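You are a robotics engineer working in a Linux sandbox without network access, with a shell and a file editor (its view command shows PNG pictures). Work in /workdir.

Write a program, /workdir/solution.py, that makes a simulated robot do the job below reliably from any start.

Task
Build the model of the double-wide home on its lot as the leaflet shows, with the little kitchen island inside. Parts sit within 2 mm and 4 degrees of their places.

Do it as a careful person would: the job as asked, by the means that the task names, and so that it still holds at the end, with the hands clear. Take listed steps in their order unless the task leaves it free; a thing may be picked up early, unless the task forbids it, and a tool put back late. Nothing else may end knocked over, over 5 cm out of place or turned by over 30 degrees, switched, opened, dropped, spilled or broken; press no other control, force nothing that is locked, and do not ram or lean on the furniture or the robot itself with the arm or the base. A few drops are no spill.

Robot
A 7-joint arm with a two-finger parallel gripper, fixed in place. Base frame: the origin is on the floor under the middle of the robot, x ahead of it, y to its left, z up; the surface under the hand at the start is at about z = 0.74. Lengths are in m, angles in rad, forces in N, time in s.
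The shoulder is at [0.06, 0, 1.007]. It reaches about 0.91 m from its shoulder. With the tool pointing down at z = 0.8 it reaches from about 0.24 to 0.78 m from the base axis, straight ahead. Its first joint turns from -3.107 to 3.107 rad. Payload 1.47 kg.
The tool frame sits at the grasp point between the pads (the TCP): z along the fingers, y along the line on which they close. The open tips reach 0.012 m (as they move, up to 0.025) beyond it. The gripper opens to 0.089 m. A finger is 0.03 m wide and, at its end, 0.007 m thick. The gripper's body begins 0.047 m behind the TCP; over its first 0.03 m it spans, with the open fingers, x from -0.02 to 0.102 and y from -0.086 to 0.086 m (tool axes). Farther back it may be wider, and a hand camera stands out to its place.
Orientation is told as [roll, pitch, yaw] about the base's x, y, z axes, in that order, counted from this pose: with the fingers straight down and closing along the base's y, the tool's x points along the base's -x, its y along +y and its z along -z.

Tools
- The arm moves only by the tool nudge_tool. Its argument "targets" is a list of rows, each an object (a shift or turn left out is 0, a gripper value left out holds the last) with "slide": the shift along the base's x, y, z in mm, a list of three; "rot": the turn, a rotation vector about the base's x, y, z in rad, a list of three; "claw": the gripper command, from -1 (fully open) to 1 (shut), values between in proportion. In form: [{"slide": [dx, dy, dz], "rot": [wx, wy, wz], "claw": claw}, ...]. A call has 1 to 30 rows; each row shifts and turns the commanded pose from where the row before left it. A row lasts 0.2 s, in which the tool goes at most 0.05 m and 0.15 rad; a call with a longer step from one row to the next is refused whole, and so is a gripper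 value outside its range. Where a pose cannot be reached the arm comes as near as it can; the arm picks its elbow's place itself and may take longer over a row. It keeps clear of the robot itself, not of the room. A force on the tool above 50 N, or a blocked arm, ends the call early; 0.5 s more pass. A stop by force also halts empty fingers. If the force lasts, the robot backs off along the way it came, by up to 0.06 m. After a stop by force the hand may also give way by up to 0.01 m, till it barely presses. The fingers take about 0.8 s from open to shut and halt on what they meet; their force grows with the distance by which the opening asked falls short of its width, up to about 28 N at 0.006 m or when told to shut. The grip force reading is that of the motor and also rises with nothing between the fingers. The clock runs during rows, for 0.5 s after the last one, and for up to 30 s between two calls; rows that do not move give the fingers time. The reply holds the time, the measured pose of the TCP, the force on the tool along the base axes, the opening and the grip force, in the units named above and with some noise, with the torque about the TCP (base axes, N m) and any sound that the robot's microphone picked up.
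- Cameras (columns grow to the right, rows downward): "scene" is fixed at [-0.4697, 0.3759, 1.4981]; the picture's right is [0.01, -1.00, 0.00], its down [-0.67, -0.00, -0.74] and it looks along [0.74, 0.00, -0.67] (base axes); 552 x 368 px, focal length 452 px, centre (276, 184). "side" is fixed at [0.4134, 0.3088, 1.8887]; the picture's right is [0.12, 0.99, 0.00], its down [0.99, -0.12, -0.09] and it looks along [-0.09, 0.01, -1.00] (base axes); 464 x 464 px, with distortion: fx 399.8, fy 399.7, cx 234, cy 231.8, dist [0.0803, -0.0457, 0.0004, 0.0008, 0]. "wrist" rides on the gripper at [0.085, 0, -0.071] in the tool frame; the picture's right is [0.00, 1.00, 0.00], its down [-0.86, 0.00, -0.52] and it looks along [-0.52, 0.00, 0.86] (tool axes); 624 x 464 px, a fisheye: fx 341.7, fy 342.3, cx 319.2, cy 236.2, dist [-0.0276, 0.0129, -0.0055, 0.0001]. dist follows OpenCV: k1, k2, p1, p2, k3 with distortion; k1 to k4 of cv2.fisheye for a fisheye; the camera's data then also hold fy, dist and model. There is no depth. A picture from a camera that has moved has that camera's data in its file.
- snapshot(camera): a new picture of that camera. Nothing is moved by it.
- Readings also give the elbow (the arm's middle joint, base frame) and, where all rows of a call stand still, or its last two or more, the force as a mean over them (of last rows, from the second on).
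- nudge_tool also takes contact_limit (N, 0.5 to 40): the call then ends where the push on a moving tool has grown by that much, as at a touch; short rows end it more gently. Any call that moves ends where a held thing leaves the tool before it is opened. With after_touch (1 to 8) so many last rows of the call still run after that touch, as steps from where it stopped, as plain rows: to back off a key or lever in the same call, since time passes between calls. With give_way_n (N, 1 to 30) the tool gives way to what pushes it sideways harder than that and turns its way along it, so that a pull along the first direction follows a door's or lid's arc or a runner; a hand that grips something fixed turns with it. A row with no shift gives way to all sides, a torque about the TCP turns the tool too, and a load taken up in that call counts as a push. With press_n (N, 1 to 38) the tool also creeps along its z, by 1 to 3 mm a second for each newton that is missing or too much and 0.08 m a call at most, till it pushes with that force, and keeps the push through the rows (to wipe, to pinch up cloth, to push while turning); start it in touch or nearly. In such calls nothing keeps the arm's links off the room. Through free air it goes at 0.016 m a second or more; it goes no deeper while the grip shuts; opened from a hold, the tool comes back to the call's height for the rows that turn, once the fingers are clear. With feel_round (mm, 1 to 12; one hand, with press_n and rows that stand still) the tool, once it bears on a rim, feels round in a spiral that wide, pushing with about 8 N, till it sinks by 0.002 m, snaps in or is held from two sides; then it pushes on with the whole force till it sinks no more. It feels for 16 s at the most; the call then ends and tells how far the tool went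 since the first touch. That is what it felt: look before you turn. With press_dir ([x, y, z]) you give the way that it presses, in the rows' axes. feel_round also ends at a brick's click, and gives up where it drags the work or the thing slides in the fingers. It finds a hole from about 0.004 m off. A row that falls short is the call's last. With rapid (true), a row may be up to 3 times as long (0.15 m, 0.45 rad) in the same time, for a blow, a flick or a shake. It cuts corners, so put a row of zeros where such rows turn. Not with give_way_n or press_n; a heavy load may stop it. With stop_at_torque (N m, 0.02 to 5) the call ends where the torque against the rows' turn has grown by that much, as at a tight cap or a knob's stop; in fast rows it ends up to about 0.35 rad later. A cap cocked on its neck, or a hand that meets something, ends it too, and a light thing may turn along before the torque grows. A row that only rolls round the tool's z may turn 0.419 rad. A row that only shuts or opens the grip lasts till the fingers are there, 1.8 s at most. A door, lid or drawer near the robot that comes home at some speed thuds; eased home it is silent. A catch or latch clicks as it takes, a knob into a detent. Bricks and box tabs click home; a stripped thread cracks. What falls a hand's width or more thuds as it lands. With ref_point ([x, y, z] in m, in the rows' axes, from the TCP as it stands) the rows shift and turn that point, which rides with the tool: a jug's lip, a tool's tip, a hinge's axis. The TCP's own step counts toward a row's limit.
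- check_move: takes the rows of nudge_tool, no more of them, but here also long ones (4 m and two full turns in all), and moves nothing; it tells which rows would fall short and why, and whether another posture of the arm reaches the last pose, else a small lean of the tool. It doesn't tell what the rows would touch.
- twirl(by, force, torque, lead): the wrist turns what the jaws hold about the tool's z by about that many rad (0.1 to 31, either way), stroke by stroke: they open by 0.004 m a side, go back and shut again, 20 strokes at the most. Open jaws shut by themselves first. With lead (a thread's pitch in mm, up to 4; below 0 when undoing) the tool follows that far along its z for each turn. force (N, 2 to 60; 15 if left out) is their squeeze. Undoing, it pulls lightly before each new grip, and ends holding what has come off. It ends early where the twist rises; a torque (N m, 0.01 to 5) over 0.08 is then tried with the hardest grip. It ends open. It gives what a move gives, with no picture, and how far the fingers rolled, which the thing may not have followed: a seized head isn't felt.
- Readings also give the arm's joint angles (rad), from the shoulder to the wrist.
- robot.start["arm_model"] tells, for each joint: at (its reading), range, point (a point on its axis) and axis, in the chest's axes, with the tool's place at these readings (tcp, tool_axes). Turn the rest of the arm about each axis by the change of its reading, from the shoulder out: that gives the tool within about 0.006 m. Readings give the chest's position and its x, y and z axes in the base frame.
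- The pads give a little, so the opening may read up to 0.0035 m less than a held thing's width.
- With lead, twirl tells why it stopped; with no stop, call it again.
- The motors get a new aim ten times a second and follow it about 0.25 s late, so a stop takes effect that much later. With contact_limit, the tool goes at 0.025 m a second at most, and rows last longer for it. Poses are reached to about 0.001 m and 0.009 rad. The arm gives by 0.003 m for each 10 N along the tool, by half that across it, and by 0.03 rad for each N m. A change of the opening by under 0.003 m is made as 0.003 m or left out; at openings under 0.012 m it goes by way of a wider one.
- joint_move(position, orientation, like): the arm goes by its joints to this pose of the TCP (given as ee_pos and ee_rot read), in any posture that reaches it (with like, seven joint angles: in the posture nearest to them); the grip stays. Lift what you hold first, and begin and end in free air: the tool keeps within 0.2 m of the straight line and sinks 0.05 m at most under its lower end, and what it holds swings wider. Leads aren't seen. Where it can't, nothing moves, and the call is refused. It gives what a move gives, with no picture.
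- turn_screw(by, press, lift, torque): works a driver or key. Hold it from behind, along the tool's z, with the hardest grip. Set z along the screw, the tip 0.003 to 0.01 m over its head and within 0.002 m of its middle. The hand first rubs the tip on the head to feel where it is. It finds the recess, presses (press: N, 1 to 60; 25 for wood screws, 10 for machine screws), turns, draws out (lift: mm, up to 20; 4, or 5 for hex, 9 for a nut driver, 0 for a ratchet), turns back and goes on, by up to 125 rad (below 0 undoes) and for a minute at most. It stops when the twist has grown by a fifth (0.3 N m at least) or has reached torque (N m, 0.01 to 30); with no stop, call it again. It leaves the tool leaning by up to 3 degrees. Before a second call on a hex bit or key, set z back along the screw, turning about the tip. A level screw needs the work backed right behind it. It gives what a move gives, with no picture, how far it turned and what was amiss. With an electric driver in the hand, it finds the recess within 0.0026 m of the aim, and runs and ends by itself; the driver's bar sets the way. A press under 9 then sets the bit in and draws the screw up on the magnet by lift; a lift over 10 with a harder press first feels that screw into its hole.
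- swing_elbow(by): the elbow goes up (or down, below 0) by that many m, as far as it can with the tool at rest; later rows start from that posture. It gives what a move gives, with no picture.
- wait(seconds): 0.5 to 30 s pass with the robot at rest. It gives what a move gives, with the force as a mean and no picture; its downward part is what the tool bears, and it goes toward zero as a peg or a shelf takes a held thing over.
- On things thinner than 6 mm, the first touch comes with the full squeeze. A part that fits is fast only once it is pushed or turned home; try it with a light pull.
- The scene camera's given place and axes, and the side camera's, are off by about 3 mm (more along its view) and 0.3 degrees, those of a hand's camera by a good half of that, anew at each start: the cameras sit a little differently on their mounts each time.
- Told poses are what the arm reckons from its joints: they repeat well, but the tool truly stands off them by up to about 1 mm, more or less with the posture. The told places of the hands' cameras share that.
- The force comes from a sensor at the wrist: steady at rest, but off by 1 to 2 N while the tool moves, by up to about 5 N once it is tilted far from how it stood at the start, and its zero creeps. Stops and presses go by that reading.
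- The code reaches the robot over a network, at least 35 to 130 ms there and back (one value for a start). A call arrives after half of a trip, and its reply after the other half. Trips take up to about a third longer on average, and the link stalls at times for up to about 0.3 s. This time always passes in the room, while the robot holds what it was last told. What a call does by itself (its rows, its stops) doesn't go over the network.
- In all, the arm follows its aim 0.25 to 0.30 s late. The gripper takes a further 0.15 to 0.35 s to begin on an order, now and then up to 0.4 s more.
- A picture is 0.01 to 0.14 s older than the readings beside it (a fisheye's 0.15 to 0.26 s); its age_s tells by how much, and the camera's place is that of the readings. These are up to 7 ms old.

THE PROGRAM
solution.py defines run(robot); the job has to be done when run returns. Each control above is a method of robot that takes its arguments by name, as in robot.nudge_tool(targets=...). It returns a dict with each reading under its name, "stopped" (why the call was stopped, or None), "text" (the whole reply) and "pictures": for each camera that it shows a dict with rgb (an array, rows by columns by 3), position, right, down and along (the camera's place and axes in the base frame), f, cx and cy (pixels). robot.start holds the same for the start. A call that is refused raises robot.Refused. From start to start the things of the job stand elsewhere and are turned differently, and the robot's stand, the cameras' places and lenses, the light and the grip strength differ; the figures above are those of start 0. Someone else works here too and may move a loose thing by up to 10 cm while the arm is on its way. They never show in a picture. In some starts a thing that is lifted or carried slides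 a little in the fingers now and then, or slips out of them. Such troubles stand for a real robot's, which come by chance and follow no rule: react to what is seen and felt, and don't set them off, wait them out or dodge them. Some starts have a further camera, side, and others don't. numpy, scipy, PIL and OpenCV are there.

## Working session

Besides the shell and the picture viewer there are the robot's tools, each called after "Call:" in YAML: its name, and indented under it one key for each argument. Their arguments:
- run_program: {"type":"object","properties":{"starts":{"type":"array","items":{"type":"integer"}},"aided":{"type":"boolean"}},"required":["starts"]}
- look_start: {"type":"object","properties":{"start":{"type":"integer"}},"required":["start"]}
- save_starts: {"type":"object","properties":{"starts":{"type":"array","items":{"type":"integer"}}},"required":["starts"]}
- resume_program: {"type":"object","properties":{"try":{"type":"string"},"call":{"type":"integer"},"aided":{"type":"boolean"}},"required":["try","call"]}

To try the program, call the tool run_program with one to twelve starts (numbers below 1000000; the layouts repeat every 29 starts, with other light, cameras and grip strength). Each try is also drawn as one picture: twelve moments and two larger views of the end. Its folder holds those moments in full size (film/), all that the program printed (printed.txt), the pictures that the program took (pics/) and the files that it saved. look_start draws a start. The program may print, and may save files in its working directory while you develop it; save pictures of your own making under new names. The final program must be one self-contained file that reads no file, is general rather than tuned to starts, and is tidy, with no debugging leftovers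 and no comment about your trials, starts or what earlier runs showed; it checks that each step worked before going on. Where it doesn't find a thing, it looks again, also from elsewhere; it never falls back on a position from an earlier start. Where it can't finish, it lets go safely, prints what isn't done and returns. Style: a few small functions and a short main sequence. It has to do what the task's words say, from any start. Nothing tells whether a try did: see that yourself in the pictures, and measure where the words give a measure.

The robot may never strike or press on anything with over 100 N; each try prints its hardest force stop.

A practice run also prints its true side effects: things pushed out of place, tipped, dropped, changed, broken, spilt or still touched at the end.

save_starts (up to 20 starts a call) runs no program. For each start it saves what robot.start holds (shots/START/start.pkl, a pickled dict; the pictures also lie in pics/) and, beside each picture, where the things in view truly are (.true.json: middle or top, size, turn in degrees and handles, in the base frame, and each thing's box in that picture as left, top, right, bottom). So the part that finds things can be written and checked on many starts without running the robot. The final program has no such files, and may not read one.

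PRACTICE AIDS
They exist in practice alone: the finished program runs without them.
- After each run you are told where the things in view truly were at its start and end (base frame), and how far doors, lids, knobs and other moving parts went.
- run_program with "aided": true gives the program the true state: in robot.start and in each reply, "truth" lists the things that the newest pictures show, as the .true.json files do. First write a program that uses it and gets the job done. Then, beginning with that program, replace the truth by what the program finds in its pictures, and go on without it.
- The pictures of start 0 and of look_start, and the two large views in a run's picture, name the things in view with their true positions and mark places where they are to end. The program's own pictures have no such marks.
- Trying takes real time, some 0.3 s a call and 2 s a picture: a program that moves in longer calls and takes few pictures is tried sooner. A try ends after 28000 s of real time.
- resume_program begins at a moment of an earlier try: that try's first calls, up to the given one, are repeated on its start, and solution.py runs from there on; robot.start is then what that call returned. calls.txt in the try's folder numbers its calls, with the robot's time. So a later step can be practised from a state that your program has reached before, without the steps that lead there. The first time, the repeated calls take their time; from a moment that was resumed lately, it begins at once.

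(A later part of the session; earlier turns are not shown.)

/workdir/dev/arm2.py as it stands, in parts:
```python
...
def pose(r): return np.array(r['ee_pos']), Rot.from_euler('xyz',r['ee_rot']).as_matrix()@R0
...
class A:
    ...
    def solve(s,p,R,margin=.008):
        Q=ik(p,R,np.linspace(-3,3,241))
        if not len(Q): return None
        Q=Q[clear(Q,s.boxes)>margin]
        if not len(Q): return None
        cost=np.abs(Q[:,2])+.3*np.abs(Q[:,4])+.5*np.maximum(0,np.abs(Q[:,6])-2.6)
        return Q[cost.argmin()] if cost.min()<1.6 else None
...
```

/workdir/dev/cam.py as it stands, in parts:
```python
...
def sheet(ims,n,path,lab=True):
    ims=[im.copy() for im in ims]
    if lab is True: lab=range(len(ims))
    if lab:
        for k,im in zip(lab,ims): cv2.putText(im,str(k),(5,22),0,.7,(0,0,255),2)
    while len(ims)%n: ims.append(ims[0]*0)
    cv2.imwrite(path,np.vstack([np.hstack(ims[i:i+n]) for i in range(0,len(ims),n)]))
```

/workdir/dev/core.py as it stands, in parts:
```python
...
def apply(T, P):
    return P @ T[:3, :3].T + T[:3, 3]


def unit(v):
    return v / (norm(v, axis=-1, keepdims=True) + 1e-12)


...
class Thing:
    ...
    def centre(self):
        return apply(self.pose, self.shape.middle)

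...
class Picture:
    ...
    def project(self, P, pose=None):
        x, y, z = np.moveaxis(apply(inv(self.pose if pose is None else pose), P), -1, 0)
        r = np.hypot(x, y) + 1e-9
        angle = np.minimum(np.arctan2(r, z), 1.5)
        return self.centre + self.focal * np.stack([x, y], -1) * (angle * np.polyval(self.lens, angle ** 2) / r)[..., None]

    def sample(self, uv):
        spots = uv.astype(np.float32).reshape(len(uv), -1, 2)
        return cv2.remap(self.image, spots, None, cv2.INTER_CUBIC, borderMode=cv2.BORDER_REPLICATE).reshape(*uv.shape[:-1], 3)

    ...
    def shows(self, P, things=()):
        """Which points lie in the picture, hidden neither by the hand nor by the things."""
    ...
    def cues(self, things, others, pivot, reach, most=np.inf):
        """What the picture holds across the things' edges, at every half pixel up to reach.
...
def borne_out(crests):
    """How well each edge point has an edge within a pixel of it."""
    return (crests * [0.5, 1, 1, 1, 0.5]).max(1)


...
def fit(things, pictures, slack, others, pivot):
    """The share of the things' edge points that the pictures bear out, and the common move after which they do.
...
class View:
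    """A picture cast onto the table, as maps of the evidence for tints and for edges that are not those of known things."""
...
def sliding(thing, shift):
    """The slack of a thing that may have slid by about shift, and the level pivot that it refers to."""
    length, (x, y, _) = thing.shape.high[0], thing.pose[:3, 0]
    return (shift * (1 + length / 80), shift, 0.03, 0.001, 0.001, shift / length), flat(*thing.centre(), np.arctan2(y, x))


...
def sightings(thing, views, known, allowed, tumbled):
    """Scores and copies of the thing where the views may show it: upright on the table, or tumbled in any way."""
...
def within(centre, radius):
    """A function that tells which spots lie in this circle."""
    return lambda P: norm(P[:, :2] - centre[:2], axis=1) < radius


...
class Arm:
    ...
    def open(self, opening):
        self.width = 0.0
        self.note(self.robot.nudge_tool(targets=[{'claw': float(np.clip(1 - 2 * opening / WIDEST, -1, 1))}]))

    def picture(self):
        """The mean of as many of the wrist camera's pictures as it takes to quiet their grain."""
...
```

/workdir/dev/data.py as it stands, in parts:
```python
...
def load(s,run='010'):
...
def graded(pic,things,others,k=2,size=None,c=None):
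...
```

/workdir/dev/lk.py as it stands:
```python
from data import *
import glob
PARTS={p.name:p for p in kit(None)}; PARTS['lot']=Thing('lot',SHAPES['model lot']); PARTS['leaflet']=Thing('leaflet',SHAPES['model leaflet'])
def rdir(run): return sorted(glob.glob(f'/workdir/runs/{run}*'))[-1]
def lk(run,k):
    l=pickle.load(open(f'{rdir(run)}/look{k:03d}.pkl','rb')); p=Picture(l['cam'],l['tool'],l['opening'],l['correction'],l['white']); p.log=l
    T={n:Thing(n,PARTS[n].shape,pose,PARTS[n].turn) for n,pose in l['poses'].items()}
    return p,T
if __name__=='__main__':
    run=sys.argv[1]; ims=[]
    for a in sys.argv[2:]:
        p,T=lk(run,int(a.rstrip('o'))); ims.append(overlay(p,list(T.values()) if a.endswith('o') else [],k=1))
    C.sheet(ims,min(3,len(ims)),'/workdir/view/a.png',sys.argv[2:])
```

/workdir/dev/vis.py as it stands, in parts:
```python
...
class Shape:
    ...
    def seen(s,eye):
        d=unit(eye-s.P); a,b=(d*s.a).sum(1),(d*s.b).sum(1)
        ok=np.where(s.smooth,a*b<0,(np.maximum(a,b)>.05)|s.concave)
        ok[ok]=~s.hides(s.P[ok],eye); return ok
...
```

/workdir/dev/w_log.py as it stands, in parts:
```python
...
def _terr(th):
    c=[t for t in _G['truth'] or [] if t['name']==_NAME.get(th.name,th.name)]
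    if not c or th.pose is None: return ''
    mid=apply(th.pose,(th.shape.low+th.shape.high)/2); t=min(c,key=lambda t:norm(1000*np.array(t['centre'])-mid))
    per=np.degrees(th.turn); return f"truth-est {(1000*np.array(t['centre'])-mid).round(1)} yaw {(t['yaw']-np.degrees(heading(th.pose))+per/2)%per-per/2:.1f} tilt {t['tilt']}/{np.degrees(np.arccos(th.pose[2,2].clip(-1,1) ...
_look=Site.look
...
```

View /workdir/view/a.png

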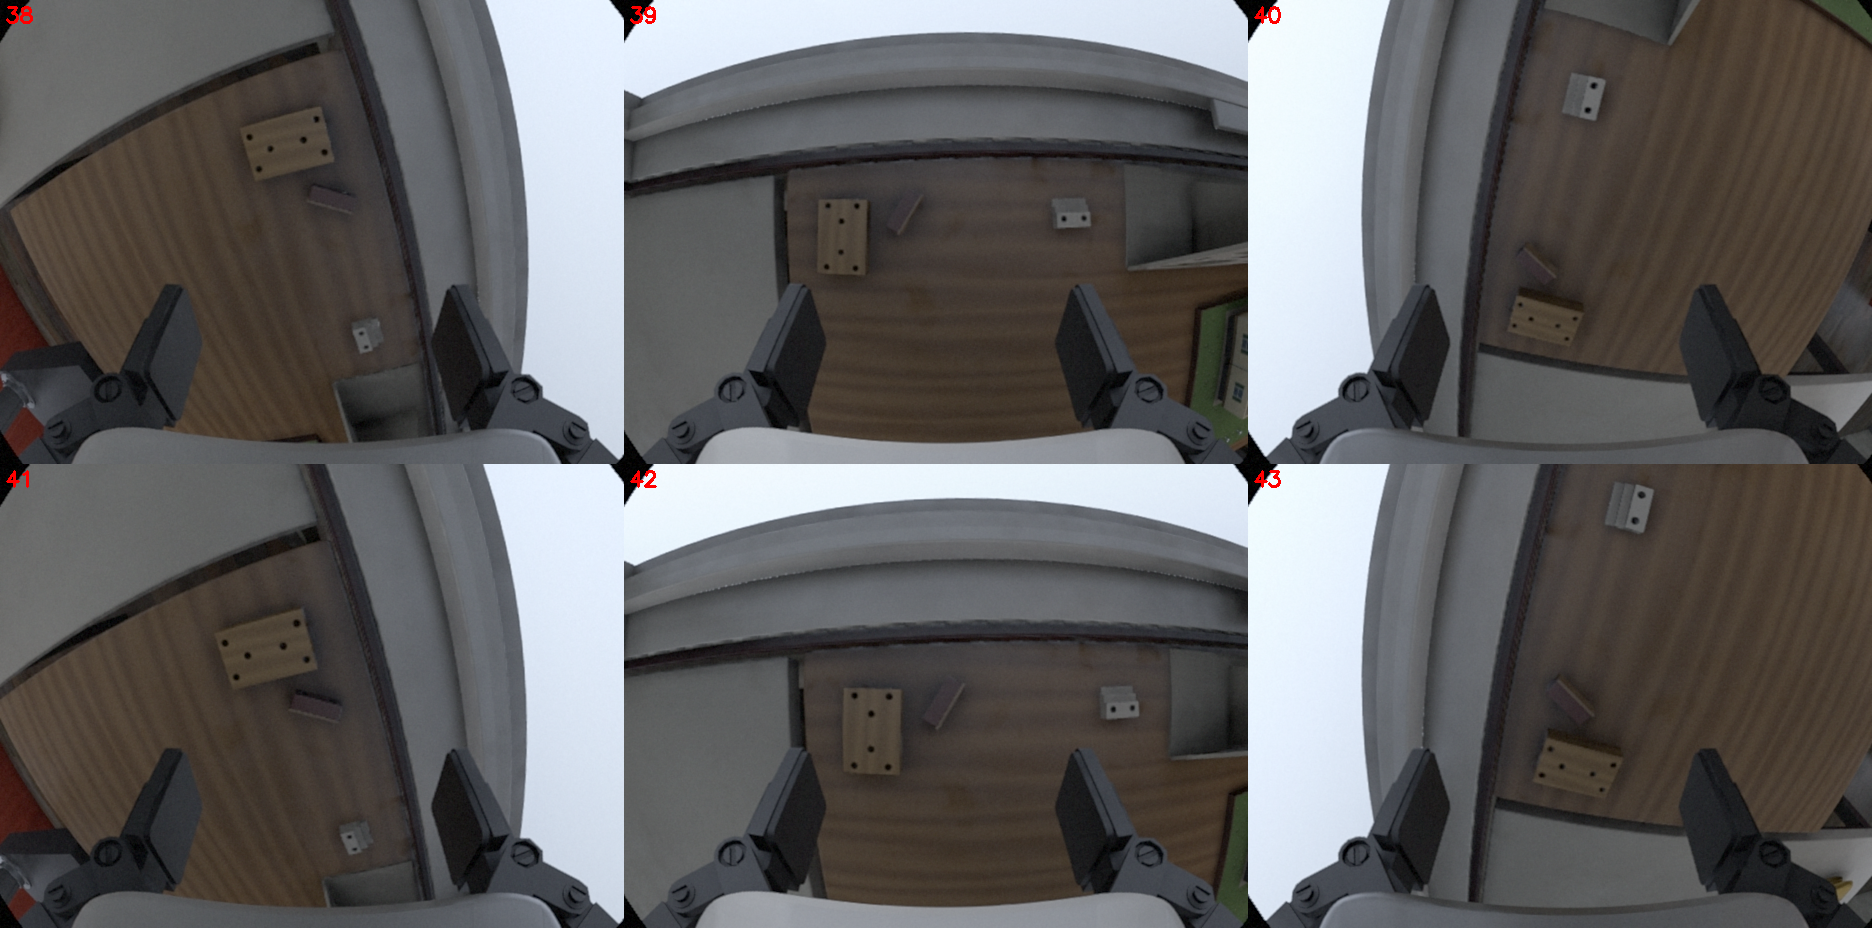

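```bash
cd /workdir/dev; export OMP_NUM_THREADS=1 OPENBLAS_NUM_THREADS=1; cat /workdir/src/10_geometry.py | sed -n 1,210p; cat data.py | head -60
```

```text
# ---------------------------------------------------------------- geometry

def frame(p=(0, 0, 0), R=np.eye(3)):
    T = np.eye(4)
    T[:3, :3], T[:3, 3] = R, p
    return T


def twist(v):
    """The pose given by a shift and a rotation vector."""
    return frame(v[:3], Rotation.from_rotvec(v[3:]).as_matrix())


def twists(v):
    T = np.tile(np.eye(4), (len(v), 1, 1))
    T[:, :3, 3], T[:, :3, :3] = v[:, :3], Rotation.from_rotvec(v[:, 3:]).as_matrix()
    return T


def untwist(T):
    return np.r_[T[:3, 3], Rotation.from_matrix(T[:3, :3]).as_rotvec()]


def flat(x=0, y=0, z=0, yaw=0):
    return twist([x, y, z, 0, 0, yaw])


def pitched(angle):
    return twist([0, 0, 0, 0, angle, 0])


def apply(T, P):
    return P @ T[:3, :3].T + T[:3, 3]


def unit(v):
    return v / (norm(v, axis=-1, keepdims=True) + 1e-12)


def heading(T):
    return np.arctan2(T[1, 0], T[0, 0])


def box(x0, x1, y0, y1, z0, z1):
    return np.array(list(itertools.product((x0, x1), (y0, y1), (z0, z1))), float)


def block(x, y, z0, z1):
    return box(-x, x, -y, y, z0, z1)


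def bar(x0, x1, *section):
    """A bar along x with the given (y, z) cross-section."""
    return np.array([(x, y, z) for x in (x0, x1) for y, z in section], float)


def ring(x, y, z, r, n=20):
    a = np.arange(n) * 2 * np.pi / n
    return np.stack([x + r * np.cos(a), y + r * np.sin(a), np.full(n, z)], 1)


def lathe(x, y, *profile):
    """An upright round body with the given (z, radius) profile."""
    return np.vstack([ring(x, y, z, r) for z, r in profile])


def outline(z, *corners):
    return np.array([(x, y, z) for x, y in corners], float)


def stripe(x0, x1, y, z):
    return np.linspace((x0, y, z), (x1, y, z), 7)


class Solid:
    """The convex body round some corners."""

    def __init__(self, corners):
        hull = ConvexHull(corners)
        faces = hull.equations
        self.planes = faces[np.unique(faces.round(4) + 0.0, axis=0, return_index=True)[1]]
        self.low, self.high, self.middle = corners.min(0), corners.max(0), corners.mean(0)
        self.radius, self.volume = norm(corners - self.middle, axis=1).max(), hull.volume
        self.edges = [(corners[tri[k - 1]], corners[tri[k - 2]], faces[f, :3], faces[beside[k], :3])
                      for f, (tri, beside) in enumerate(zip(hull.simplices, hull.neighbors)) for k in range(3)
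                      if beside[k] > f and faces[f, :3] @ faces[beside[k], :3] < 0.9995]

    def distance(self, P):
        """How far the points are outside, at least."""
        Q = np.ascontiguousarray(P.reshape(-1, 3).T)
        by_planes = (self.planes[:, :3] @ Q + self.planes[:, 3:]).max(0)
        by_box = norm(Q - Q.clip(self.low[:, None], self.high[:, None]), axis=0)
        return np.where(by_box > 0, np.maximum(by_planes, by_box), by_planes).reshape(P.shape[:-1])

    def hides(self, P, eye, shrink):
        """Which of the lines from the points to the eye pass through the body."""
        hidden = norm(np.cross(unit(P - eye), self.middle - eye), axis=1) < self.radius - shrink
        start = P[hidden] @ self.planes[:, :3].T + self.planes[:, 3] + shrink
        rate = (eye - P[hidden]) @ self.planes[:, :3].T + 1e-9
        cross = -start / rate
        hidden[hidden] = np.where(rate < 0, cross, 0).max(1, initial=0) < np.where(rate > 0, cross, 1).min(1, initial=1)
        return hidden


class Shape:
    """Convex solids with outlines drawn on them, and sample points at every step along all edges.

    The coat is a tint and the heights at which it begins and ends. Each mark is a tint and spots that have it.
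    A sighting of the shape counts from the score sure on.
    """

    def __init__(self, solids, outlines=(), coat=(), marks=(), step=2.0, sure=0.35):
        self.solids, self.step, self.sure = [Solid(corners) for corners in solids], step, sure
        self.corners = np.vstack(solids)
        self.low, self.high = self.corners.min(0), self.corners.max(0)
        self.tall = self.high[2] > 200
        self.middle = np.average([solid.middle for solid in self.solids], 0, [solid.volume for solid in self.solids])
        edges = [edge for solid in self.solids for edge in solid.edges]
        for line in outlines:
            normal = unit(np.cross(line, np.roll(line, -1, 0)).sum(0))
            edges += [(p, q, normal, normal) for p, q in zip(line, np.roll(line, -1, 0))]
        rows, run = [], 0.0
        for p, q, a, b in edges:
            n, run = divmod(run + norm(q - p) / step, 1)
            rows += [(p + (q - p) * (k + 0.5) / n, unit(q - p), a, b) for k in range(int(n))]
        P, D, a, b = np.moveaxis(np.array(rows), 1, 0)
        cos = (a * b).sum(1, keepdims=True)
        sides = unit(a - cos * b) - b / 2, unit(b - cos * a) - a / 2, unit(a + b)
        filled = sum(self.distance(P + 0.2 * side) < 0 for side in sides)
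        real = (cos[:, 0] > 0.9999) | (filled == 0) | (filled == 2)
        self.points, self.along, self.faces = P[real], D[real], np.stack([a, b])[:, real]
        self.round = ((cos > 0.9) & (cos < 0.9999))[real, 0]
        self.hollow = (filled == 2)[real] & ~self.round
        self.paint = [(coat[0], self.skin(coat[1:])), *marks] if coat else marks

    def skin(self, heights):
        """Spots on the faces, away from the edges, from the first height to the second, from the third to the fourth..."""
        P = RANDOM.uniform(self.low - 0.5, self.high + 0.5, (40000, 3))
        P = P[(np.searchsorted(heights, P[:, 2]) % 2 == 1) & (abs(self.distance(P) - 0.15) < 0.15)][:1000]
        return P[norm(P[:, None] - self.points, axis=2).min(1) > 1.2][:300]

    def distance(self, P):
        return np.min([solid.distance(P) for solid in self.solids], 0)

    def hides(self, P, eye, shrink=0.15):
        return np.any([solid.hides(P, eye, shrink) for solid in self.solids], 0)

    def seen_from(self, eye):
        """Which edge points show from there. Round surfaces show only their outline."""
        a, b = (unit(eye - self.points) * self.faces).sum(-1)
        seen = np.where(self.round, a * b < 0, (np.maximum(a, b) > 0.05) | self.hollow)
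        seen[seen] = ~self.hides(self.points[seen], eye)
        return seen


class Thing:
    """Something with a shape and, once it is found, a pose. It looks the same when it is turned by turn."""

    def __init__(self, name, shape, pose=None, turn=2 * np.pi):
        self.name, self.shape, self.pose, self.turn = name, shape, pose, turn

    def at(self, pose):
        twin = copy.copy(self)
        twin.pose = pose
        return twin

    def centre(self):
        return apply(self.pose, self.shape.middle)

    def angle(self, a, b):
        """By about how much two poses of it are turned against each other."""
        return min(norm((a @ flat(yaw=yaw) - b)[:3, :3]) for yaw in np.arange(0, 6.28, self.turn)) / 2 ** 0.5

    def rests(self):
        """The different poses in which it can rest at the origin of a level top, upright first."""
        corners, middle = self.shape.corners, self.shape.middle
        hull = Solid(corners).planes
        heights = -hull @ np.r_[middle, 1]
        stable = ((middle + heights[:, None] * hull[:, :3]) @ hull[:, :3].T + hull[:, 3] > -0.001).sum(1) == 1
        rests, turns = [np.eye(4)], [flat(yaw=yaw) for yaw in np.arange(0, 6.28, self.turn)]
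        for height, down in sorted(zip(heights[stable], hull[stable, :3].tolist())):
            R = Rotation.align_vectors([[0, 0, -1], [1, 0, 0]], [down, [1, 0.1, 0]], [1e6, 1])[0].as_matrix()
            rest = frame([0, 0, height], R) @ frame(-middle)
            as_upright = np.allclose(np.sort(apply(rest, corners)[:, 2]), np.sort(corners[:, 2]), atol=0.01)
            if not as_upright and all((other @ turn)[2, :3] @ down > -0.96 for other in rests for turn in turns):
                rests.append(rest)
        return rests


def obstacle(pose, *solids):
    return Thing('obstacle', Shape(solids, step=500), pose)


def clearance(centres, radii, things, enough=15.0):
    """How far each set of balls keeps from the things, up to enough."""
    Q = np.ascontiguousarray(centres.reshape(-1, 3).T)
    radii = np.broadcast_to(radii, centres.shape[:-1]).ravel()
    gap = np.full(len(radii), enough)
    for thing in things:
        back = inv(thing.pose)
        P = back[:3, :3] @ Q + back[:3, 3:]
        near = np.maximum(thing.shape.low[:, None] - P, P - thing.shape.high[:, None]).max(0) < radii + gap
        if near.any():
            gap[near] = np.minimum(gap[near], thing.shape.distance(P[:, near].T) - radii[near])
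    return gap.reshape(centres.shape[:-1]).min(-1)


def intrusion(thing, others):
    """How deep a thing would stand in the others."""
    return -clearance(apply(thing.pose, np.vstack([thing.shape.points, *(solid.middle for solid in thing.shape.solids)])), 0, others)
import sys,pickle,time; sys.path.insert(0,'/workdir/dev')
from core import *
import cam as C
np.set_printoptions(precision=2,suppress=True,linewidth=170)
NAME={'back chassis':'model chassis','front chassis':'model chassis','grey section':'grey model section','cream section':'cream model section','island':'model island','porch':'model porch','stairway':'model stairway','canopy':'porch canopy','sign':'yard sign','tree':'model tree','lot':'model lot','leaflet':'model leaflet'}
SHAPES={'model lot':lot_shape(),'model leaflet':leaflet_shape(),**{NAME.get(p.name,p.name):p.shape for p in kit(None)}}
def tp(t):
    T=flat(t['centre'][0]*1000,t['centre'][1]*1000,t['foot_top_z'][0]*1000,np.radians(t['yaw']))
    return T@flat(y=2) if 'roof' in t['name'] else T
def load(s,run='010'):
    L=pickle.load(open(f'/workdir/runs/{run}_start{s}/log.pkl','rb'))
    pics=[Picture(l['cam'],l['tool'],l['opening'],np.eye(4),np.ones(3)) for l in L]
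    T={}
    for l in L:
        for t in l['truth']:
            if t['name'] in SHAPES: T[(t['name'],tuple(t['centre']) if t['name']=='model chassis' else 0)]=Thing(t['name'],SHAPES[t['name']],tp(t))
    p=pics[1]; lot=T['model lot',0]; white=np.median(p.sample(p.project(apply(lot.pose,stripe(-90,90,40,12)))),0)
    for p in pics: p.white=white
    return pics,list(T.values())
def overlay(pic,things,others=(),k=2,col=(0,0,255)):
    im=cv2.resize(C.bright(pic.image[...,::-1],.7),None,fx=k,fy=k,interpolation=cv2.INTER_CUBIC)
    if things:
      P,D=pic.edges(things,others)
      for u in (pic.project(P)+.5)*k-.5: cv2.circle(im,tuple(u.round().astype(int)),0 if k<2 else 1,col,-1)
    return im
def err(a,b,sym=1):
    v=untwist(inv(a)@b); per=2*np.pi/sym if sym else 1e-9
    return np.r_[v[:3],np.degrees((heading(inv(a)@b)+per/2)%per-per/2)]
SYM={'model chassis':2,'model island':2,'ridge cap':2,'model porch':2,'porch canopy':2,'yard sign':2,'model tree':0}

def truths(s,k,run='010'):
    L=pickle.load(open(f'/workdir/runs/{run}_start{s}/log.pkl','rb'))
    return [Thing(t['name'],SHAPES[t['name']],tp(t)) for t in L[k]['truth'] if t['name'] in SHAPES]
def close(run,name,X=np.zeros(6)):
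    out=[]
    for l in pickle.load(open(f'/workdir/runs/{run}/log.pkl','rb')):
        if not l['tag'].startswith(name) or 'under' in l['tag']: continue
        if 'read' in l:
            r=l['read']; tool=frame(1000*np.array(r['ee_pos']),Rotation.from_euler('xyz',r['ee_rot']).as_matrix())@DOWN; op=r['opening']*1000
        else: tool,op=l['tool'],l['opening']
        p=Picture(l['cam'],tool,op,twist(X),np.array([95.,90,85])); T=[Thing(t['name'],SHAPES[t['name']],tp(t)) for t in l['truth'] if t['name'] in SHAPES]
        me=[t for t in T if t.name==name]
        if me: out.append((p,min(me,key=lambda t:norm(t.pose[:3,3]-tool[:3,3])),T,l['tag']))
    return out
def graded(pic,things,others,k=2,size=None,c=None):
    im=cv2.resize(C.bright(pic.image[...,::-1],.7),None,fx=k,fy=k,interpolation=cv2.INTER_CUBIC)
    if things:
        P,D=pic.edges(things,others)
        if len(P):
            g=(pic.cues(things,others,np.eye(4),1)[2]*[.5,1,1,1,.5]).max(1)
            for u,v in zip((pic.project(P)+.5)*k-.5,g): cv2.circle(im,tuple(u.round().astype(int)),1 if k>1 else 0,(0,int(255*v),int(255*(1-v))),-1)
    return im if size is None else cv2.getRectSubPix(im,(int(size[0]*k),int(size[1]*k)),tuple(map(float,(c+.5)*k)))
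```

```bash
cd /workdir/dev; grep -h "SIGHT" /workdir/runs/03[1-4]*/trace.txt /workdir/runs/02[5-9]*/trace.txt /workdir/runs/030*/trace.txt | sed 's/^\[[^]]*\] *//; s/  */ /g; s/truth-est/T/' | grep -E "island" | awk '{print}' | sort -k3 -n | uniq | awk 'NR%2==0' | cut -c1-100 | tail -70
```

```text
SIGHT island 0.11 T [339.1 473.7 -12.4] yaw 19.9 tilt 88/118
SIGHT island 0.13 T [339.6 413.3 -10.6] yaw -14.8 tilt 88/119
SIGHT island 0.14 T [341.6 831.1 -14.1] yaw 35.9 tilt 88/110
SIGHT island 0.14 T [345.9 449.8 -3. ] yaw 64.3 tilt 88/163
SIGHT island 0.16 T [-27.4 878.4 -4.6] yaw -36.5 tilt 88/154
SIGHT island 0.16 T [346.3 852.5 -1. ] yaw 58.1 tilt 88/111
SIGHT island 0.18 T [ -18.9 -113.2 2.9] yaw -31.5 tilt 88/85
SIGHT island 0.18 T [346.5 -96.6 -4.8] yaw 53.5 tilt 88/101
SIGHT island 0.19 T [298.8 993.9 -19.6] yaw 82.3 tilt 88/99
SIGHT island 0.21 T [361.1 953.6 -1.3] yaw 57.2 tilt 88/172
SIGHT island 0.22 T [-3. -2.6 -3.4] yaw 3.2 tilt 88/113
SIGHT island 0.24 T [-2. -2.1 -5. ] yaw 0.6 tilt 88/98
SIGHT island 0.25 T [420. 943.7 -0.7] yaw -34.8 tilt 88/174
SIGHT island 0.27 T [-1.8 -0.4 1.6] yaw 0.5 tilt 88/2
SIGHT island 0.27 T [-2.5 -1.8 -1.3] yaw 1.7 tilt 88/101
SIGHT island 0.29 T [-2. -0.5 1.2] yaw 0.8 tilt 88/3
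SIGHT island 0.32 T [-0.4 0.1 -1.4] yaw -1.6 tilt 88/11
SIGHT island 0.34 T [-1.5 0.5 -1.1] yaw 2.5 tilt 88/11
SIGHT island 0.35 T [-1.1 -0.9 1.2] yaw 0.8 tilt 88/86
SIGHT island 0.37 T [-2.1 -0.3 -0.5] yaw 2.4 tilt 88/9
SIGHT island 0.42 T [0.9 0.7 1.4] yaw 0.6 tilt 88/87
SIGHT island 0.45 T [1.4 0.1 0.3] yaw 0.0 tilt 0/2
SIGHT island 0.49 T [ 0.2 0.1 -0.5] yaw -0.0 tilt 0/6
SIGHT island 0.50 T [-0.2 -0.9 0.2] yaw 0.1 tilt 0/4
SIGHT island 0.55 T [-0.2 -0.3 -1.1] yaw 0.0 tilt 0/1
SIGHT island 0.56 T [ 0.4 -0.9 0.2] yaw -0.2 tilt 0/1
SIGHT island 0.57 T [-0.5 -1.4 -1. ] yaw -0.3 tilt 0/1
SIGHT island 0.58 T [-0.9 -0.1 -0.7] yaw 0.3 tilt 0/7
SIGHT island 0.62 T [ 0.2 -1.3 0.8] yaw -0.4 tilt 0/1
SIGHT island 0.65 T [-0.6 0.1 -0.2] yaw -0.2 tilt 0/1grep: /workdir/runs/030*/trace.txt: No such file or directory
```

```bash
cd /workdir/dev; export OMP_NUM_THREADS=1 OPENBLAS_NUM_THREADS=1; cat > i1.py <<'EOF'
from lk import *
run='034_start313'
def parts(thing,views,known):
    shape=thing.shape
    levers,_,crests=(np.vstack(c) for c in zip(*(v.picture.cues([thing],known,thing.pose,1) for v in views)))
    sup=borne_out(crests).sum()/(len(levers)+5)
    ways=unit(levers[:,:3])
    worst=np.linalg.eigvals(np.linalg.solve(ways.T@ways+np.eye(3),ways.T*borne_out(crests)@ways+0.3*np.eye(3))).real.min()
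    paint=sum(v.picture.paint(thing,known) for v in views)
    return dict(sup=round(sup,2),worst=round(worst,2),n=len(ways),paint=paint.round(1).tolist())
for ks in ((38,39,40),(41,42,43),(50,51,52),(53,54,55)):
    P=[lk(run,k) for k in ks]; pics=[p for p,_ in P]; known=[t for n,t in P[0][1].items() if n!='island']
    isl=PARTS['island']; views=[View(p,known) for p in pics]
    print(ks,'grain',[round(p.grain,1) for p in pics],'white',pics[0].white)
    f=sightings(isl,views,known,within(np.array([545,326]),80),True)
    f.sort(key=lambda x:-x[0])
    ims=[]
    for s,t in f[:4]:
        print('  ',round(s,2),t.centre(),t.pose[2,:3],parts(t,views,known))
    t=f[0][1]
    for p in pics:
        for tint,spots in t.shape.paint:
            Q=apply(t.pose,spots); seen=p.shows(Q,[*known,t])
            if seen.sum()>3:
                r,g,b=np.log(p.sample(p.project(Q))[seen]/p.white).T
                print('      ',tint,seen.sum(),np.median([r-g,b-g,(r+g+b)/3],1))
    if ks[0]==41:
        ims=[graded(p,[] if o else [t],known,5,(90,90),p.project(t.centre())) for o in (1,0) for p in pics]
        C.sheet(ims,3,'/workdir/view/a.png',['']*6)
EOF
python3 i1.py
```

```text
(38, 39, 40) grain [np.float32(3.3), np.float32(3.0), np.float32(3.2)] white [57.02 53.97 51.44]
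   0.29 [546.1  326.14 746.54] [ 0.02 -0.97  0.25] {'sup': np.float64(0.58), 'worst': np.float64(0.44), 'n': 690, 'paint': [[152.7, 377.0], [6.2, 14.0]]}
   0.23 [548.44 329.46 749.74] [-0.02  0.83 -0.56] {'sup': np.float64(0.47), 'worst': np.float64(0.32), 'n': 812, 'paint': [[239.8, 600.0], [0.0, 0.0]]}
   0.18 [540.65 316.02 747.35] [-0.    0.97 -0.24] {'sup': np.float64(0.49), 'worst': np.float64(0.17), 'n': 759, 'paint': [[268.7, 533.0], [4.9, 7.0]]}
   0.17 [568.81 422.55 754.11] [-0.05  0.65 -0.75] {'sup': np.float64(0.32), 'worst': np.float64(0.27), 'n': 685, 'paint': [[250.2, 619.0], [0.0, 0.0]]}
       (0.5, -0.14, -1.4, 1.5) 191 [ 0.12  0.16 -0.99]
       (0.5, -0.14, -1.4, 1.5) 90 [ 0.11  0.16 -0.62]
       (0.1, -0.06, -0.15, 1.5) 7 [ 0.12 -0.09 -0.96]
       (0.5, -0.14, -1.4, 1.5) 96 [ 0.17  0.15 -0.77]
       (0.1, -0.06, -0.15, 1.5) 7 [ 0.23 -0.28 -0.97]
(41, 42, 43) grain [np.float32(3.2), np.float32(3.0), np.float32(3.2)] white [57.02 53.97 51.44]
   0.34 [546.16 327.07 744.64] [-0.01  1.    0.06] {'sup': np.float64(0.71), 'worst': np.float64(0.49), 'n': 694, 'paint': [[186.0, 443.0], [7.2, 14.0]]}
   0.26 [546.79 328.23 747.51] [-0.08  0.98 -0.2 ] {'sup': np.float64(0.53), 'worst': np.float64(0.37), 'n': 761, 'paint': [[225.0, 536.0], [5.8, 7.0]]}
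   0.24 [547.12 327.92 749.75] [-0.02 -0.99 -0.12] {'sup': np.float64(0.52), 'worst': np.float64(0.33), 'n': 778, 'paint': [[194.3, 472.0], [6.4, 7.0]]}
   0.16 [538.49 317.13 749.35] [ 0.14  0.89 -0.43] {'sup': np.float64(0.42), 'worst': np.float64(0.15), 'n': 835, 'paint': [[301.7, 574.0], [6.0, 7.0]]}
       (0.5, -0.14, -1.4, 1.5) 201 [ 0.18  0.14 -1.57]
       (0.5, -0.14, -1.4, 1.5) 133 [ 0.09  0.14 -0.63]
       (0.1, -0.06, -0.15, 1.5) 7 [ 0.06 -0.02 -0.41]
       (0.5, -0.14, -1.4, 1.5) 109 [ 0.2   0.14 -0.85]
       (0.1, -0.06, -0.15, 1.5) 7 [ 0.23 -0.33 -1.04]
(50, 51, 52) grain [np.float32(3.4), np.float32(3.2), np.float32(3.6)] white [57.02 53.97 51.44]
   0.35 [546.66 325.6  747.08] [-0.03  0.19  0.98] {'sup': np.float64(0.61), 'worst': np.float64(0.45), 'n': 644, 'paint': [[179.6, 312.0], [9.4, 21.0]]}
   0.34 [546.26 325.19 747.42] [-0.03  0.19  0.98] {'sup': np.float64(0.61), 'worst': np.float64(0.44), 'n': 673, 'paint': [[181.3, 310.0], [9.4, 21.0]]}
   0.33 [546.08 325.85 747.04] [0.07 0.19 0.98] {'sup': np.float64(0.61), 'worst': np.float64(0.42), 'n': 616, 'paint': [[188.0, 316.0], [9.5, 21.0]]}
   0.33 [546.09 325.8  747.14] [-0.14  0.14  0.98] {'sup': np.float64(0.61), 'worst': np.float64(0.4), 'n': 647, 'paint': [[184.1, 308.0], [9.4, 21.0]]}
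       (0.5, -0.14, -1.4, 1.5) 102 [ 0.2  -0.21 -0.9 ]
       (0.1, -0.06, -0.15, 1.5) 7 [ 0.02  0.18 -0.18]
       (0.5, -0.14, -1.4, 1.5) 104 [ 0.21 -0.23 -0.92]
       (0.1, -0.06, -0.15, 1.5) 7 [ 0.09  0.14 -0.41]
       (0.5, -0.14, -1.4, 1.5) 106 [ 0.17 -0.18 -0.68]
       (0.1, -0.06, -0.15, 1.5) 7 [0.02 0.14 0.02]
(53, 54, 55) grain [np.float32(3.2), np.float32(3.0), np.float32(3.2)] white [57.02 53.97 51.44]
   0.32 [546.34 327.29 744.59] [0.   1.   0.01] {'sup': np.float64(0.71), 'worst': np.float64(0.44), 'n': 744, 'paint': [[194.2, 473.0], [7.3, 14.0]]}
   0.32 [546.12 327.19 744.56] [-0.01  1.    0.04] {'sup': np.float64(0.7), 'worst': np.float64(0.42), 'n': 695, 'paint': [[186.4, 445.0], [7.2, 14.0]]}
   0.32 [546.23 327.18 744.64] [ 0.01 -1.    0.04] {'sup': np.float64(0.7), 'worst': np.float64(0.43), 'n': 701, 'paint': [[170.0, 407.0], [7.3, 14.0]]}
   0.28 [546.35 327.37 744.31] [-0.01  0.12 -0.99] {'sup': np.float64(0.59), 'worst': np.float64(0.39), 'n': 776, 'paint': [[251.9, 592.0], [0.0, 0.0]]}
       (0.5, -0.14, -1.4, 1.5) 201 [ 0.16  0.15 -1.29]
       (0.5, -0.14, -1.4, 1.5) 162 [ 0.07  0.15 -0.71]
       (0.1, -0.06, -0.15, 1.5) 7 [ 0.07 -0.02 -0.46]
       (0.5, -0.14, -1.4, 1.5) 110 [ 0.18  0.14 -0.86]
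       (0.1, -0.06, -0.15, 1.5) 7 [ 0.22 -0.29 -1.07]
```

View /workdir/view/a.png

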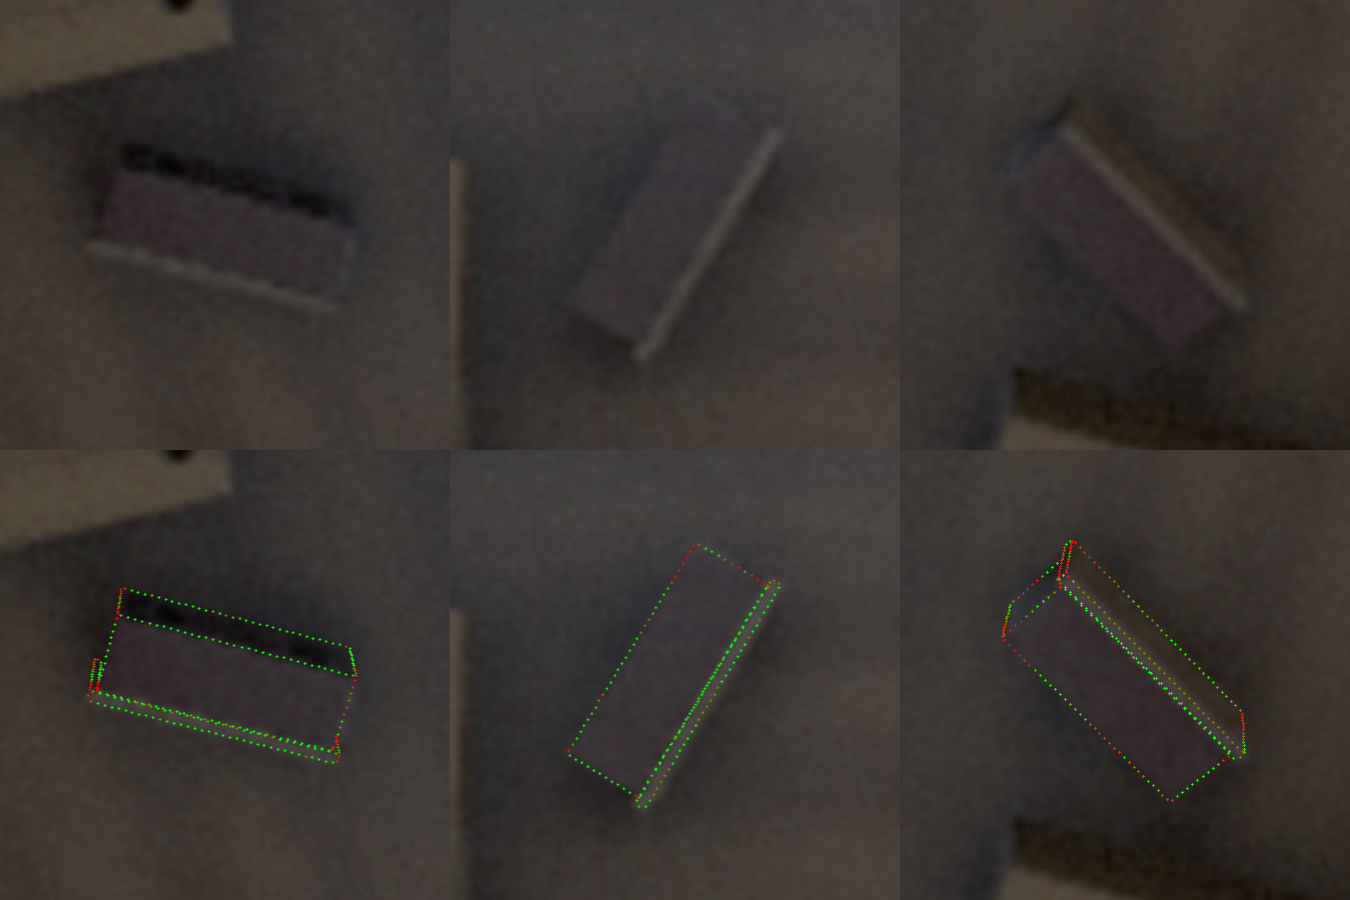

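```bash
cd /workdir/dev; export OMP_NUM_THREADS=1 OPENBLAS_NUM_THREADS=1; ls /workdir/runs | tr '\n' ' '; cat > i2.py <<'EOF'
from lk import *
import os
for d in sorted(glob.glob('/workdir/runs/0[23]*')):
    fs=sorted(glob.glob(d+'/look*.pkl'))
    if not fs: continue
    run=os.path.basename(d); side=[];up=[];top=[];w=None
    for k in range(7,min(len(fs),60)):
        l=pickle.load(open(fs[k],'rb'))
        if 'island' not in l['poses'] or l['held']=='island' or l['by'] not in('sight','look_at'): continue
        pose=l['poses']['island']
        if norm(pose[:3,3]-l['tool'][:3,3])>250: continue
        try: p,T=lk(run,k)
        except Exception as e: continue
        t=T['island']; w=p.white.mean(); gr=p.grain
        s,m=fit([t],[p],*sliding(t,2)[:1],list(T.values()),sliding(t,2)[1])
        if s<0.5: continue
        t.pose=m@t.pose
        for i,(tint,spots) in enumerate(t.shape.paint):
            Q=apply(t.pose,spots); seen=p.shows(Q,list(T.values()))
            if seen.sum()>5:
                r,g,b=np.log(p.sample(p.project(Q))[seen].clip(1)/p.white).T
                (top if i else side if pose[2,2]>.8 else up).append(np.median([r-g,b-g,(r+g+b)/3],1))
    if w: print(run,f'w{w:.0f} g{gr:.1f}',*[f'{n}{len(x)} {np.median(x,0)}' for n,x in(('side',side),('lying',up),('top',top)) if x],flush=True)
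EOF
timeout 550 python3 i2.py
```

```text
003_start9 004_start9 005_start11 006_start11 007_start14 007_start21 007_start24 008_start14 008_start21 008_start24 009_start14 010_start29 010_start30 010_start33 010_start36 010_start41 010_start43 010_start50 010_start55 011_start9 012_start9 013_start9 014_start9 015_start1 015_start9 016_start1 016_start2 016_start3 016_start4 017_start2 018_start10 018_start12 018_start5 018_start6 018_start7 018_start8 019_start13 019_start4 020_start100 020_start101 021_start102 021_start103 022_start119 022_start138 023_start127 023_start139 023_start148 024_start120 024_start124 024_start128 024_start134 024_start142 024_start143 025_start116 025_start117 025_start118 025_start121 025_start122 025_start123 025_start125 025_start126 026_start121 027_start121 028_start131 028_start133 028_start135 028_start140 028_start150 028_start167 029_start135 030_start135 031_start129 031_start130 031_start132 031_start135 031_start179 031_start196 032_start136 032_start137 032_start141 032_start144 032_start203 032_start218 032_start220 032_start227 032_start235 032_start241 033_start293 033_start294 033_start296 033_start298 033_start301 033_start302 033_start308 033_start313 033_start314 033_start316 033_start317 033_start318 034_start308 034_start313 020_start100 w77 g2.5 side9 [ 0.47 -0.15 -1.19] top8 [ 0.17 -0.16 -0.06]
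020_start101 w61 g3.9 side17 [ 0.25 -0.07 -1.34] top12 [0.02 0.02 0.05]
021_start102 w60 g3.2 side3 [ 0.59 -0.15 -1.89] top2 [ 0.12 -0.09 -0.23]
021_start103 w55 g3.3 side9 [ 0.43  0.02 -1.49] top8 [ 0.11 -0.1  -0.14]
022_start119 w81 g4.5 side12 [ 0.4  -0.17 -1.39] top11 [ 0.15 -0.13 -0.17]
023_start127 w63 g4.5 side12 [ 0.51 -0.17 -1.5 ] top11 [ 0.11 -0.06 -0.23]
023_start139 w51 g4.0 side13 [ 0.63 -0.2  -1.94] top13 [ 0.09 -0.09  0.  ]
023_start148 w55 g4.3 side12 [ 0.58 -0.2  -1.84] top10 [ 0.14 -0.13 -0.17]
024_start120 w70 g2.8 side6 [ 0.56  0.08 -1.97] top6 [ 0.05  0.01 -0.17]
024_start124 w87 g3.5 side3 [ 0.29 -0.04 -1.27] top2 [0.02 0.04 0.01]
024_start128 w90 g2.9 side5 [ 0.81 -0.22 -1.79] top5 [ 0.1  -0.02 -0.08]
024_start134 w57 g5.4 side11 [ 0.44 -0.09 -1.37] top10 [ 0.05 -0.04  0.16]
024_start142 w67 g5.0 side2 [ 0.08  0.02 -1.34] top2 [ 0.12 -0.08 -0.64]
024_start143 w60 g4.2 side11 [ 0.82 -0.12 -1.75] top10 [0.04 0.06 0.12]
025_start116 w67 g2.7 side11 [ 0.37 -0.15 -1.49] top11 [ 0.15 -0.13 -0.32]
025_start117 w66 g3.3 side9 [ 0.54 -0.24 -1.21] top9 [ 0.15 -0.13 -0.08]
025_start118 w69 g3.1 side10 [ 0.56 -0.2  -1.73] top9 [ 0.1  -0.09 -0.03]
025_start121 w63 g3.3 side27 [ 0.86 -0.07 -1.79] top26 [ 0.11  0.02 -0.17]
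025_start122 w72 g3.1 side11 [ 0.31 -0.24 -1.55] top10 [ 0.13 -0.11 -0.07]
025_start123 w53 g3.8 side11 [ 0.43 -0.23 -1.27] top10 [ 0.13 -0.11 -0.01]
025_start125 w55 g2.9 side9 [ 0.6  -0.21 -1.84] top7 [ 0.14 -0.13 -0.14]
025_start126 w82 g4.4 side16 [ 0.46  0.02 -1.73] top15 [-0.03  0.08  0.23]
028_start131 w71 g2.5 side10 [ 0.53 -0.15 -1.78] top10 [ 0.14 -0.13 -0.22]
028_start133 w66 g3.6 side4 [ 0.67 -0.04 -1.82] top3 [ 0.11 -0.03 -0.36]
028_start135 w56 g5.6 side3 [ 0.28 -0.18 -1.2 ] top3 [ 0.11 -0.07 -0.19]
028_start140 w77 g3.2 side6 [ 0.55 -0.07 -1.44] top6 [-0.   -0.    0.11]
028_start150 w83 g3.2 side18 [ 0.69 -0.11 -2.15] top18 [ 0.09 -0.06 -0.17]
028_start167 w57 g2.9 side14 [ 0.36 -0.11 -1.28] top12 [ 0.1  -0.05 -0.02]
031_start129 w69 g2.9 side8 [ 0.59 -0.23 -1.62] top8 [ 0.14 -0.14 -0.02]
031_start130 w66 g2.5 side14 [ 0.4  -0.02 -1.4 ] top12 [0.06 0.03 0.33]
031_start132 w75 g3.3 side12 [ 0.62 -0.24 -1.59] top9 [ 0.14 -0.13 -0.22]
031_start135 w54 g3.4 side15 [ 0.73 -0.18 -1.5 ] top14 [0.08 0.04 0.23]
031_start179 w64 g3.6 side11 [ 0.63 -0.12 -1.86] top8 [ 0.08  0.01 -0.08]
031_start196 w69 g3.4 side17 [ 0.69 -0.14 -2.12] top15 [ 0.02  0.03 -0.33]
032_start136 w80 g3.2 side10 [ 0.57 -0.08 -2.13] top8 [ 0.12 -0.09 -0.26]
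032_start137 w48 g3.4 side5 [ 0.77 -0.31 -1.24] top5 [ 0.13 -0.06  0.63]
032_start141 w87 g3.4 side8 [ 0.78 -0.22 -1.79] top7 [0.01 0.09 0.11]
032_start144 w57 g2.6 side13 [ 0.63 -0.04 -1.37] top13 [ 0.09 -0.04  0.04]
032_start203 w71 g3.5 side12 [ 0.49 -0.17 -1.99] top11 [ 0.11 -0.09 -0.38]
032_start218 w58 g3.5 side5 [ 0.65 -0.21 -1.53] top4 [ 0.14 -0.14  0.18]
032_start220 w66 g2.9 side4 [ 0.69  0.   -2.55] top3 [ 0.14 -0.08 -0.54]
032_start227 w78 g2.7 side6 [ 0.68 -0.09 -1.76] top6 [-0.04  0.11 -0.13]
032_start235 w69 g3.3 side12 [ 0.47 -0.19 -1.65] top10 [ 0.11 -0.08 -0.27]
032_start241 w75 g3.4 side11 [ 0.64 -0.16 -1.9 ] top10 [ 0.11 -0.07 -0.21]
033_start293 w49 g2.9 side15 [ 0.54 -0.13 -1.44] top13 [ 0.06 -0.02  0.4 ]
033_start294 w66 g3.5 side9 [ 0.69 -0.14 -1.66] lying6 [ 0.39 -0.01 -0.81] top12 [ 0.12 -0.07 -0.35]
033_start296 w47 g3.4 side12 [ 0.4  -0.17 -1.31] top10 [ 0.13 -0.1   0.05]
033_start298 w59 g3.1 side10 [ 0.29 -0.1  -1.52] top9 [ 0.15 -0.12 -0.18]
033_start301 w68 g3.5 side12 [ 0.64 -0.33 -1.68] top9 [ 0.18 -0.14 -0.3 ]
033_start302 w98 g2.6 side9 [ 0.66 -0.16 -1.89] top9 [ 0.13 -0.1  -0.11]
033_start308 w50 g2.8 side12 [ 0.68 -0.18 -1.54] top11 [ 0.11 -0.08 -0.09]
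033_start314 w83 g2.6 side6 [ 0.72 -0.15 -1.45] top6 [ 0.07 -0.02 -0.04]
033_start316 w83 g2.8 side3 [ 0.1   0.06 -1.43] top3 [ 0.13 -0.09 -0.68]
033_start317 w75 g2.9 side16 [ 0.52 -0.15 -1.43] top14 [ 0.08 -0.05  0.24]
033_start318 w57 g2.7 side13 [ 0.56 -0.14 -1.33] top13 [ 0.12 -0.09  0.05]
034_start308 w50 g2.7 side12 [ 0.7  -0.17 -1.34] top11 [ 0.06 -0.05  0.07]
034_start313 w54 g3.3 side8 [ 0.56  0.01 -1.88] top8 [-0.02  0.09  0.41]
```

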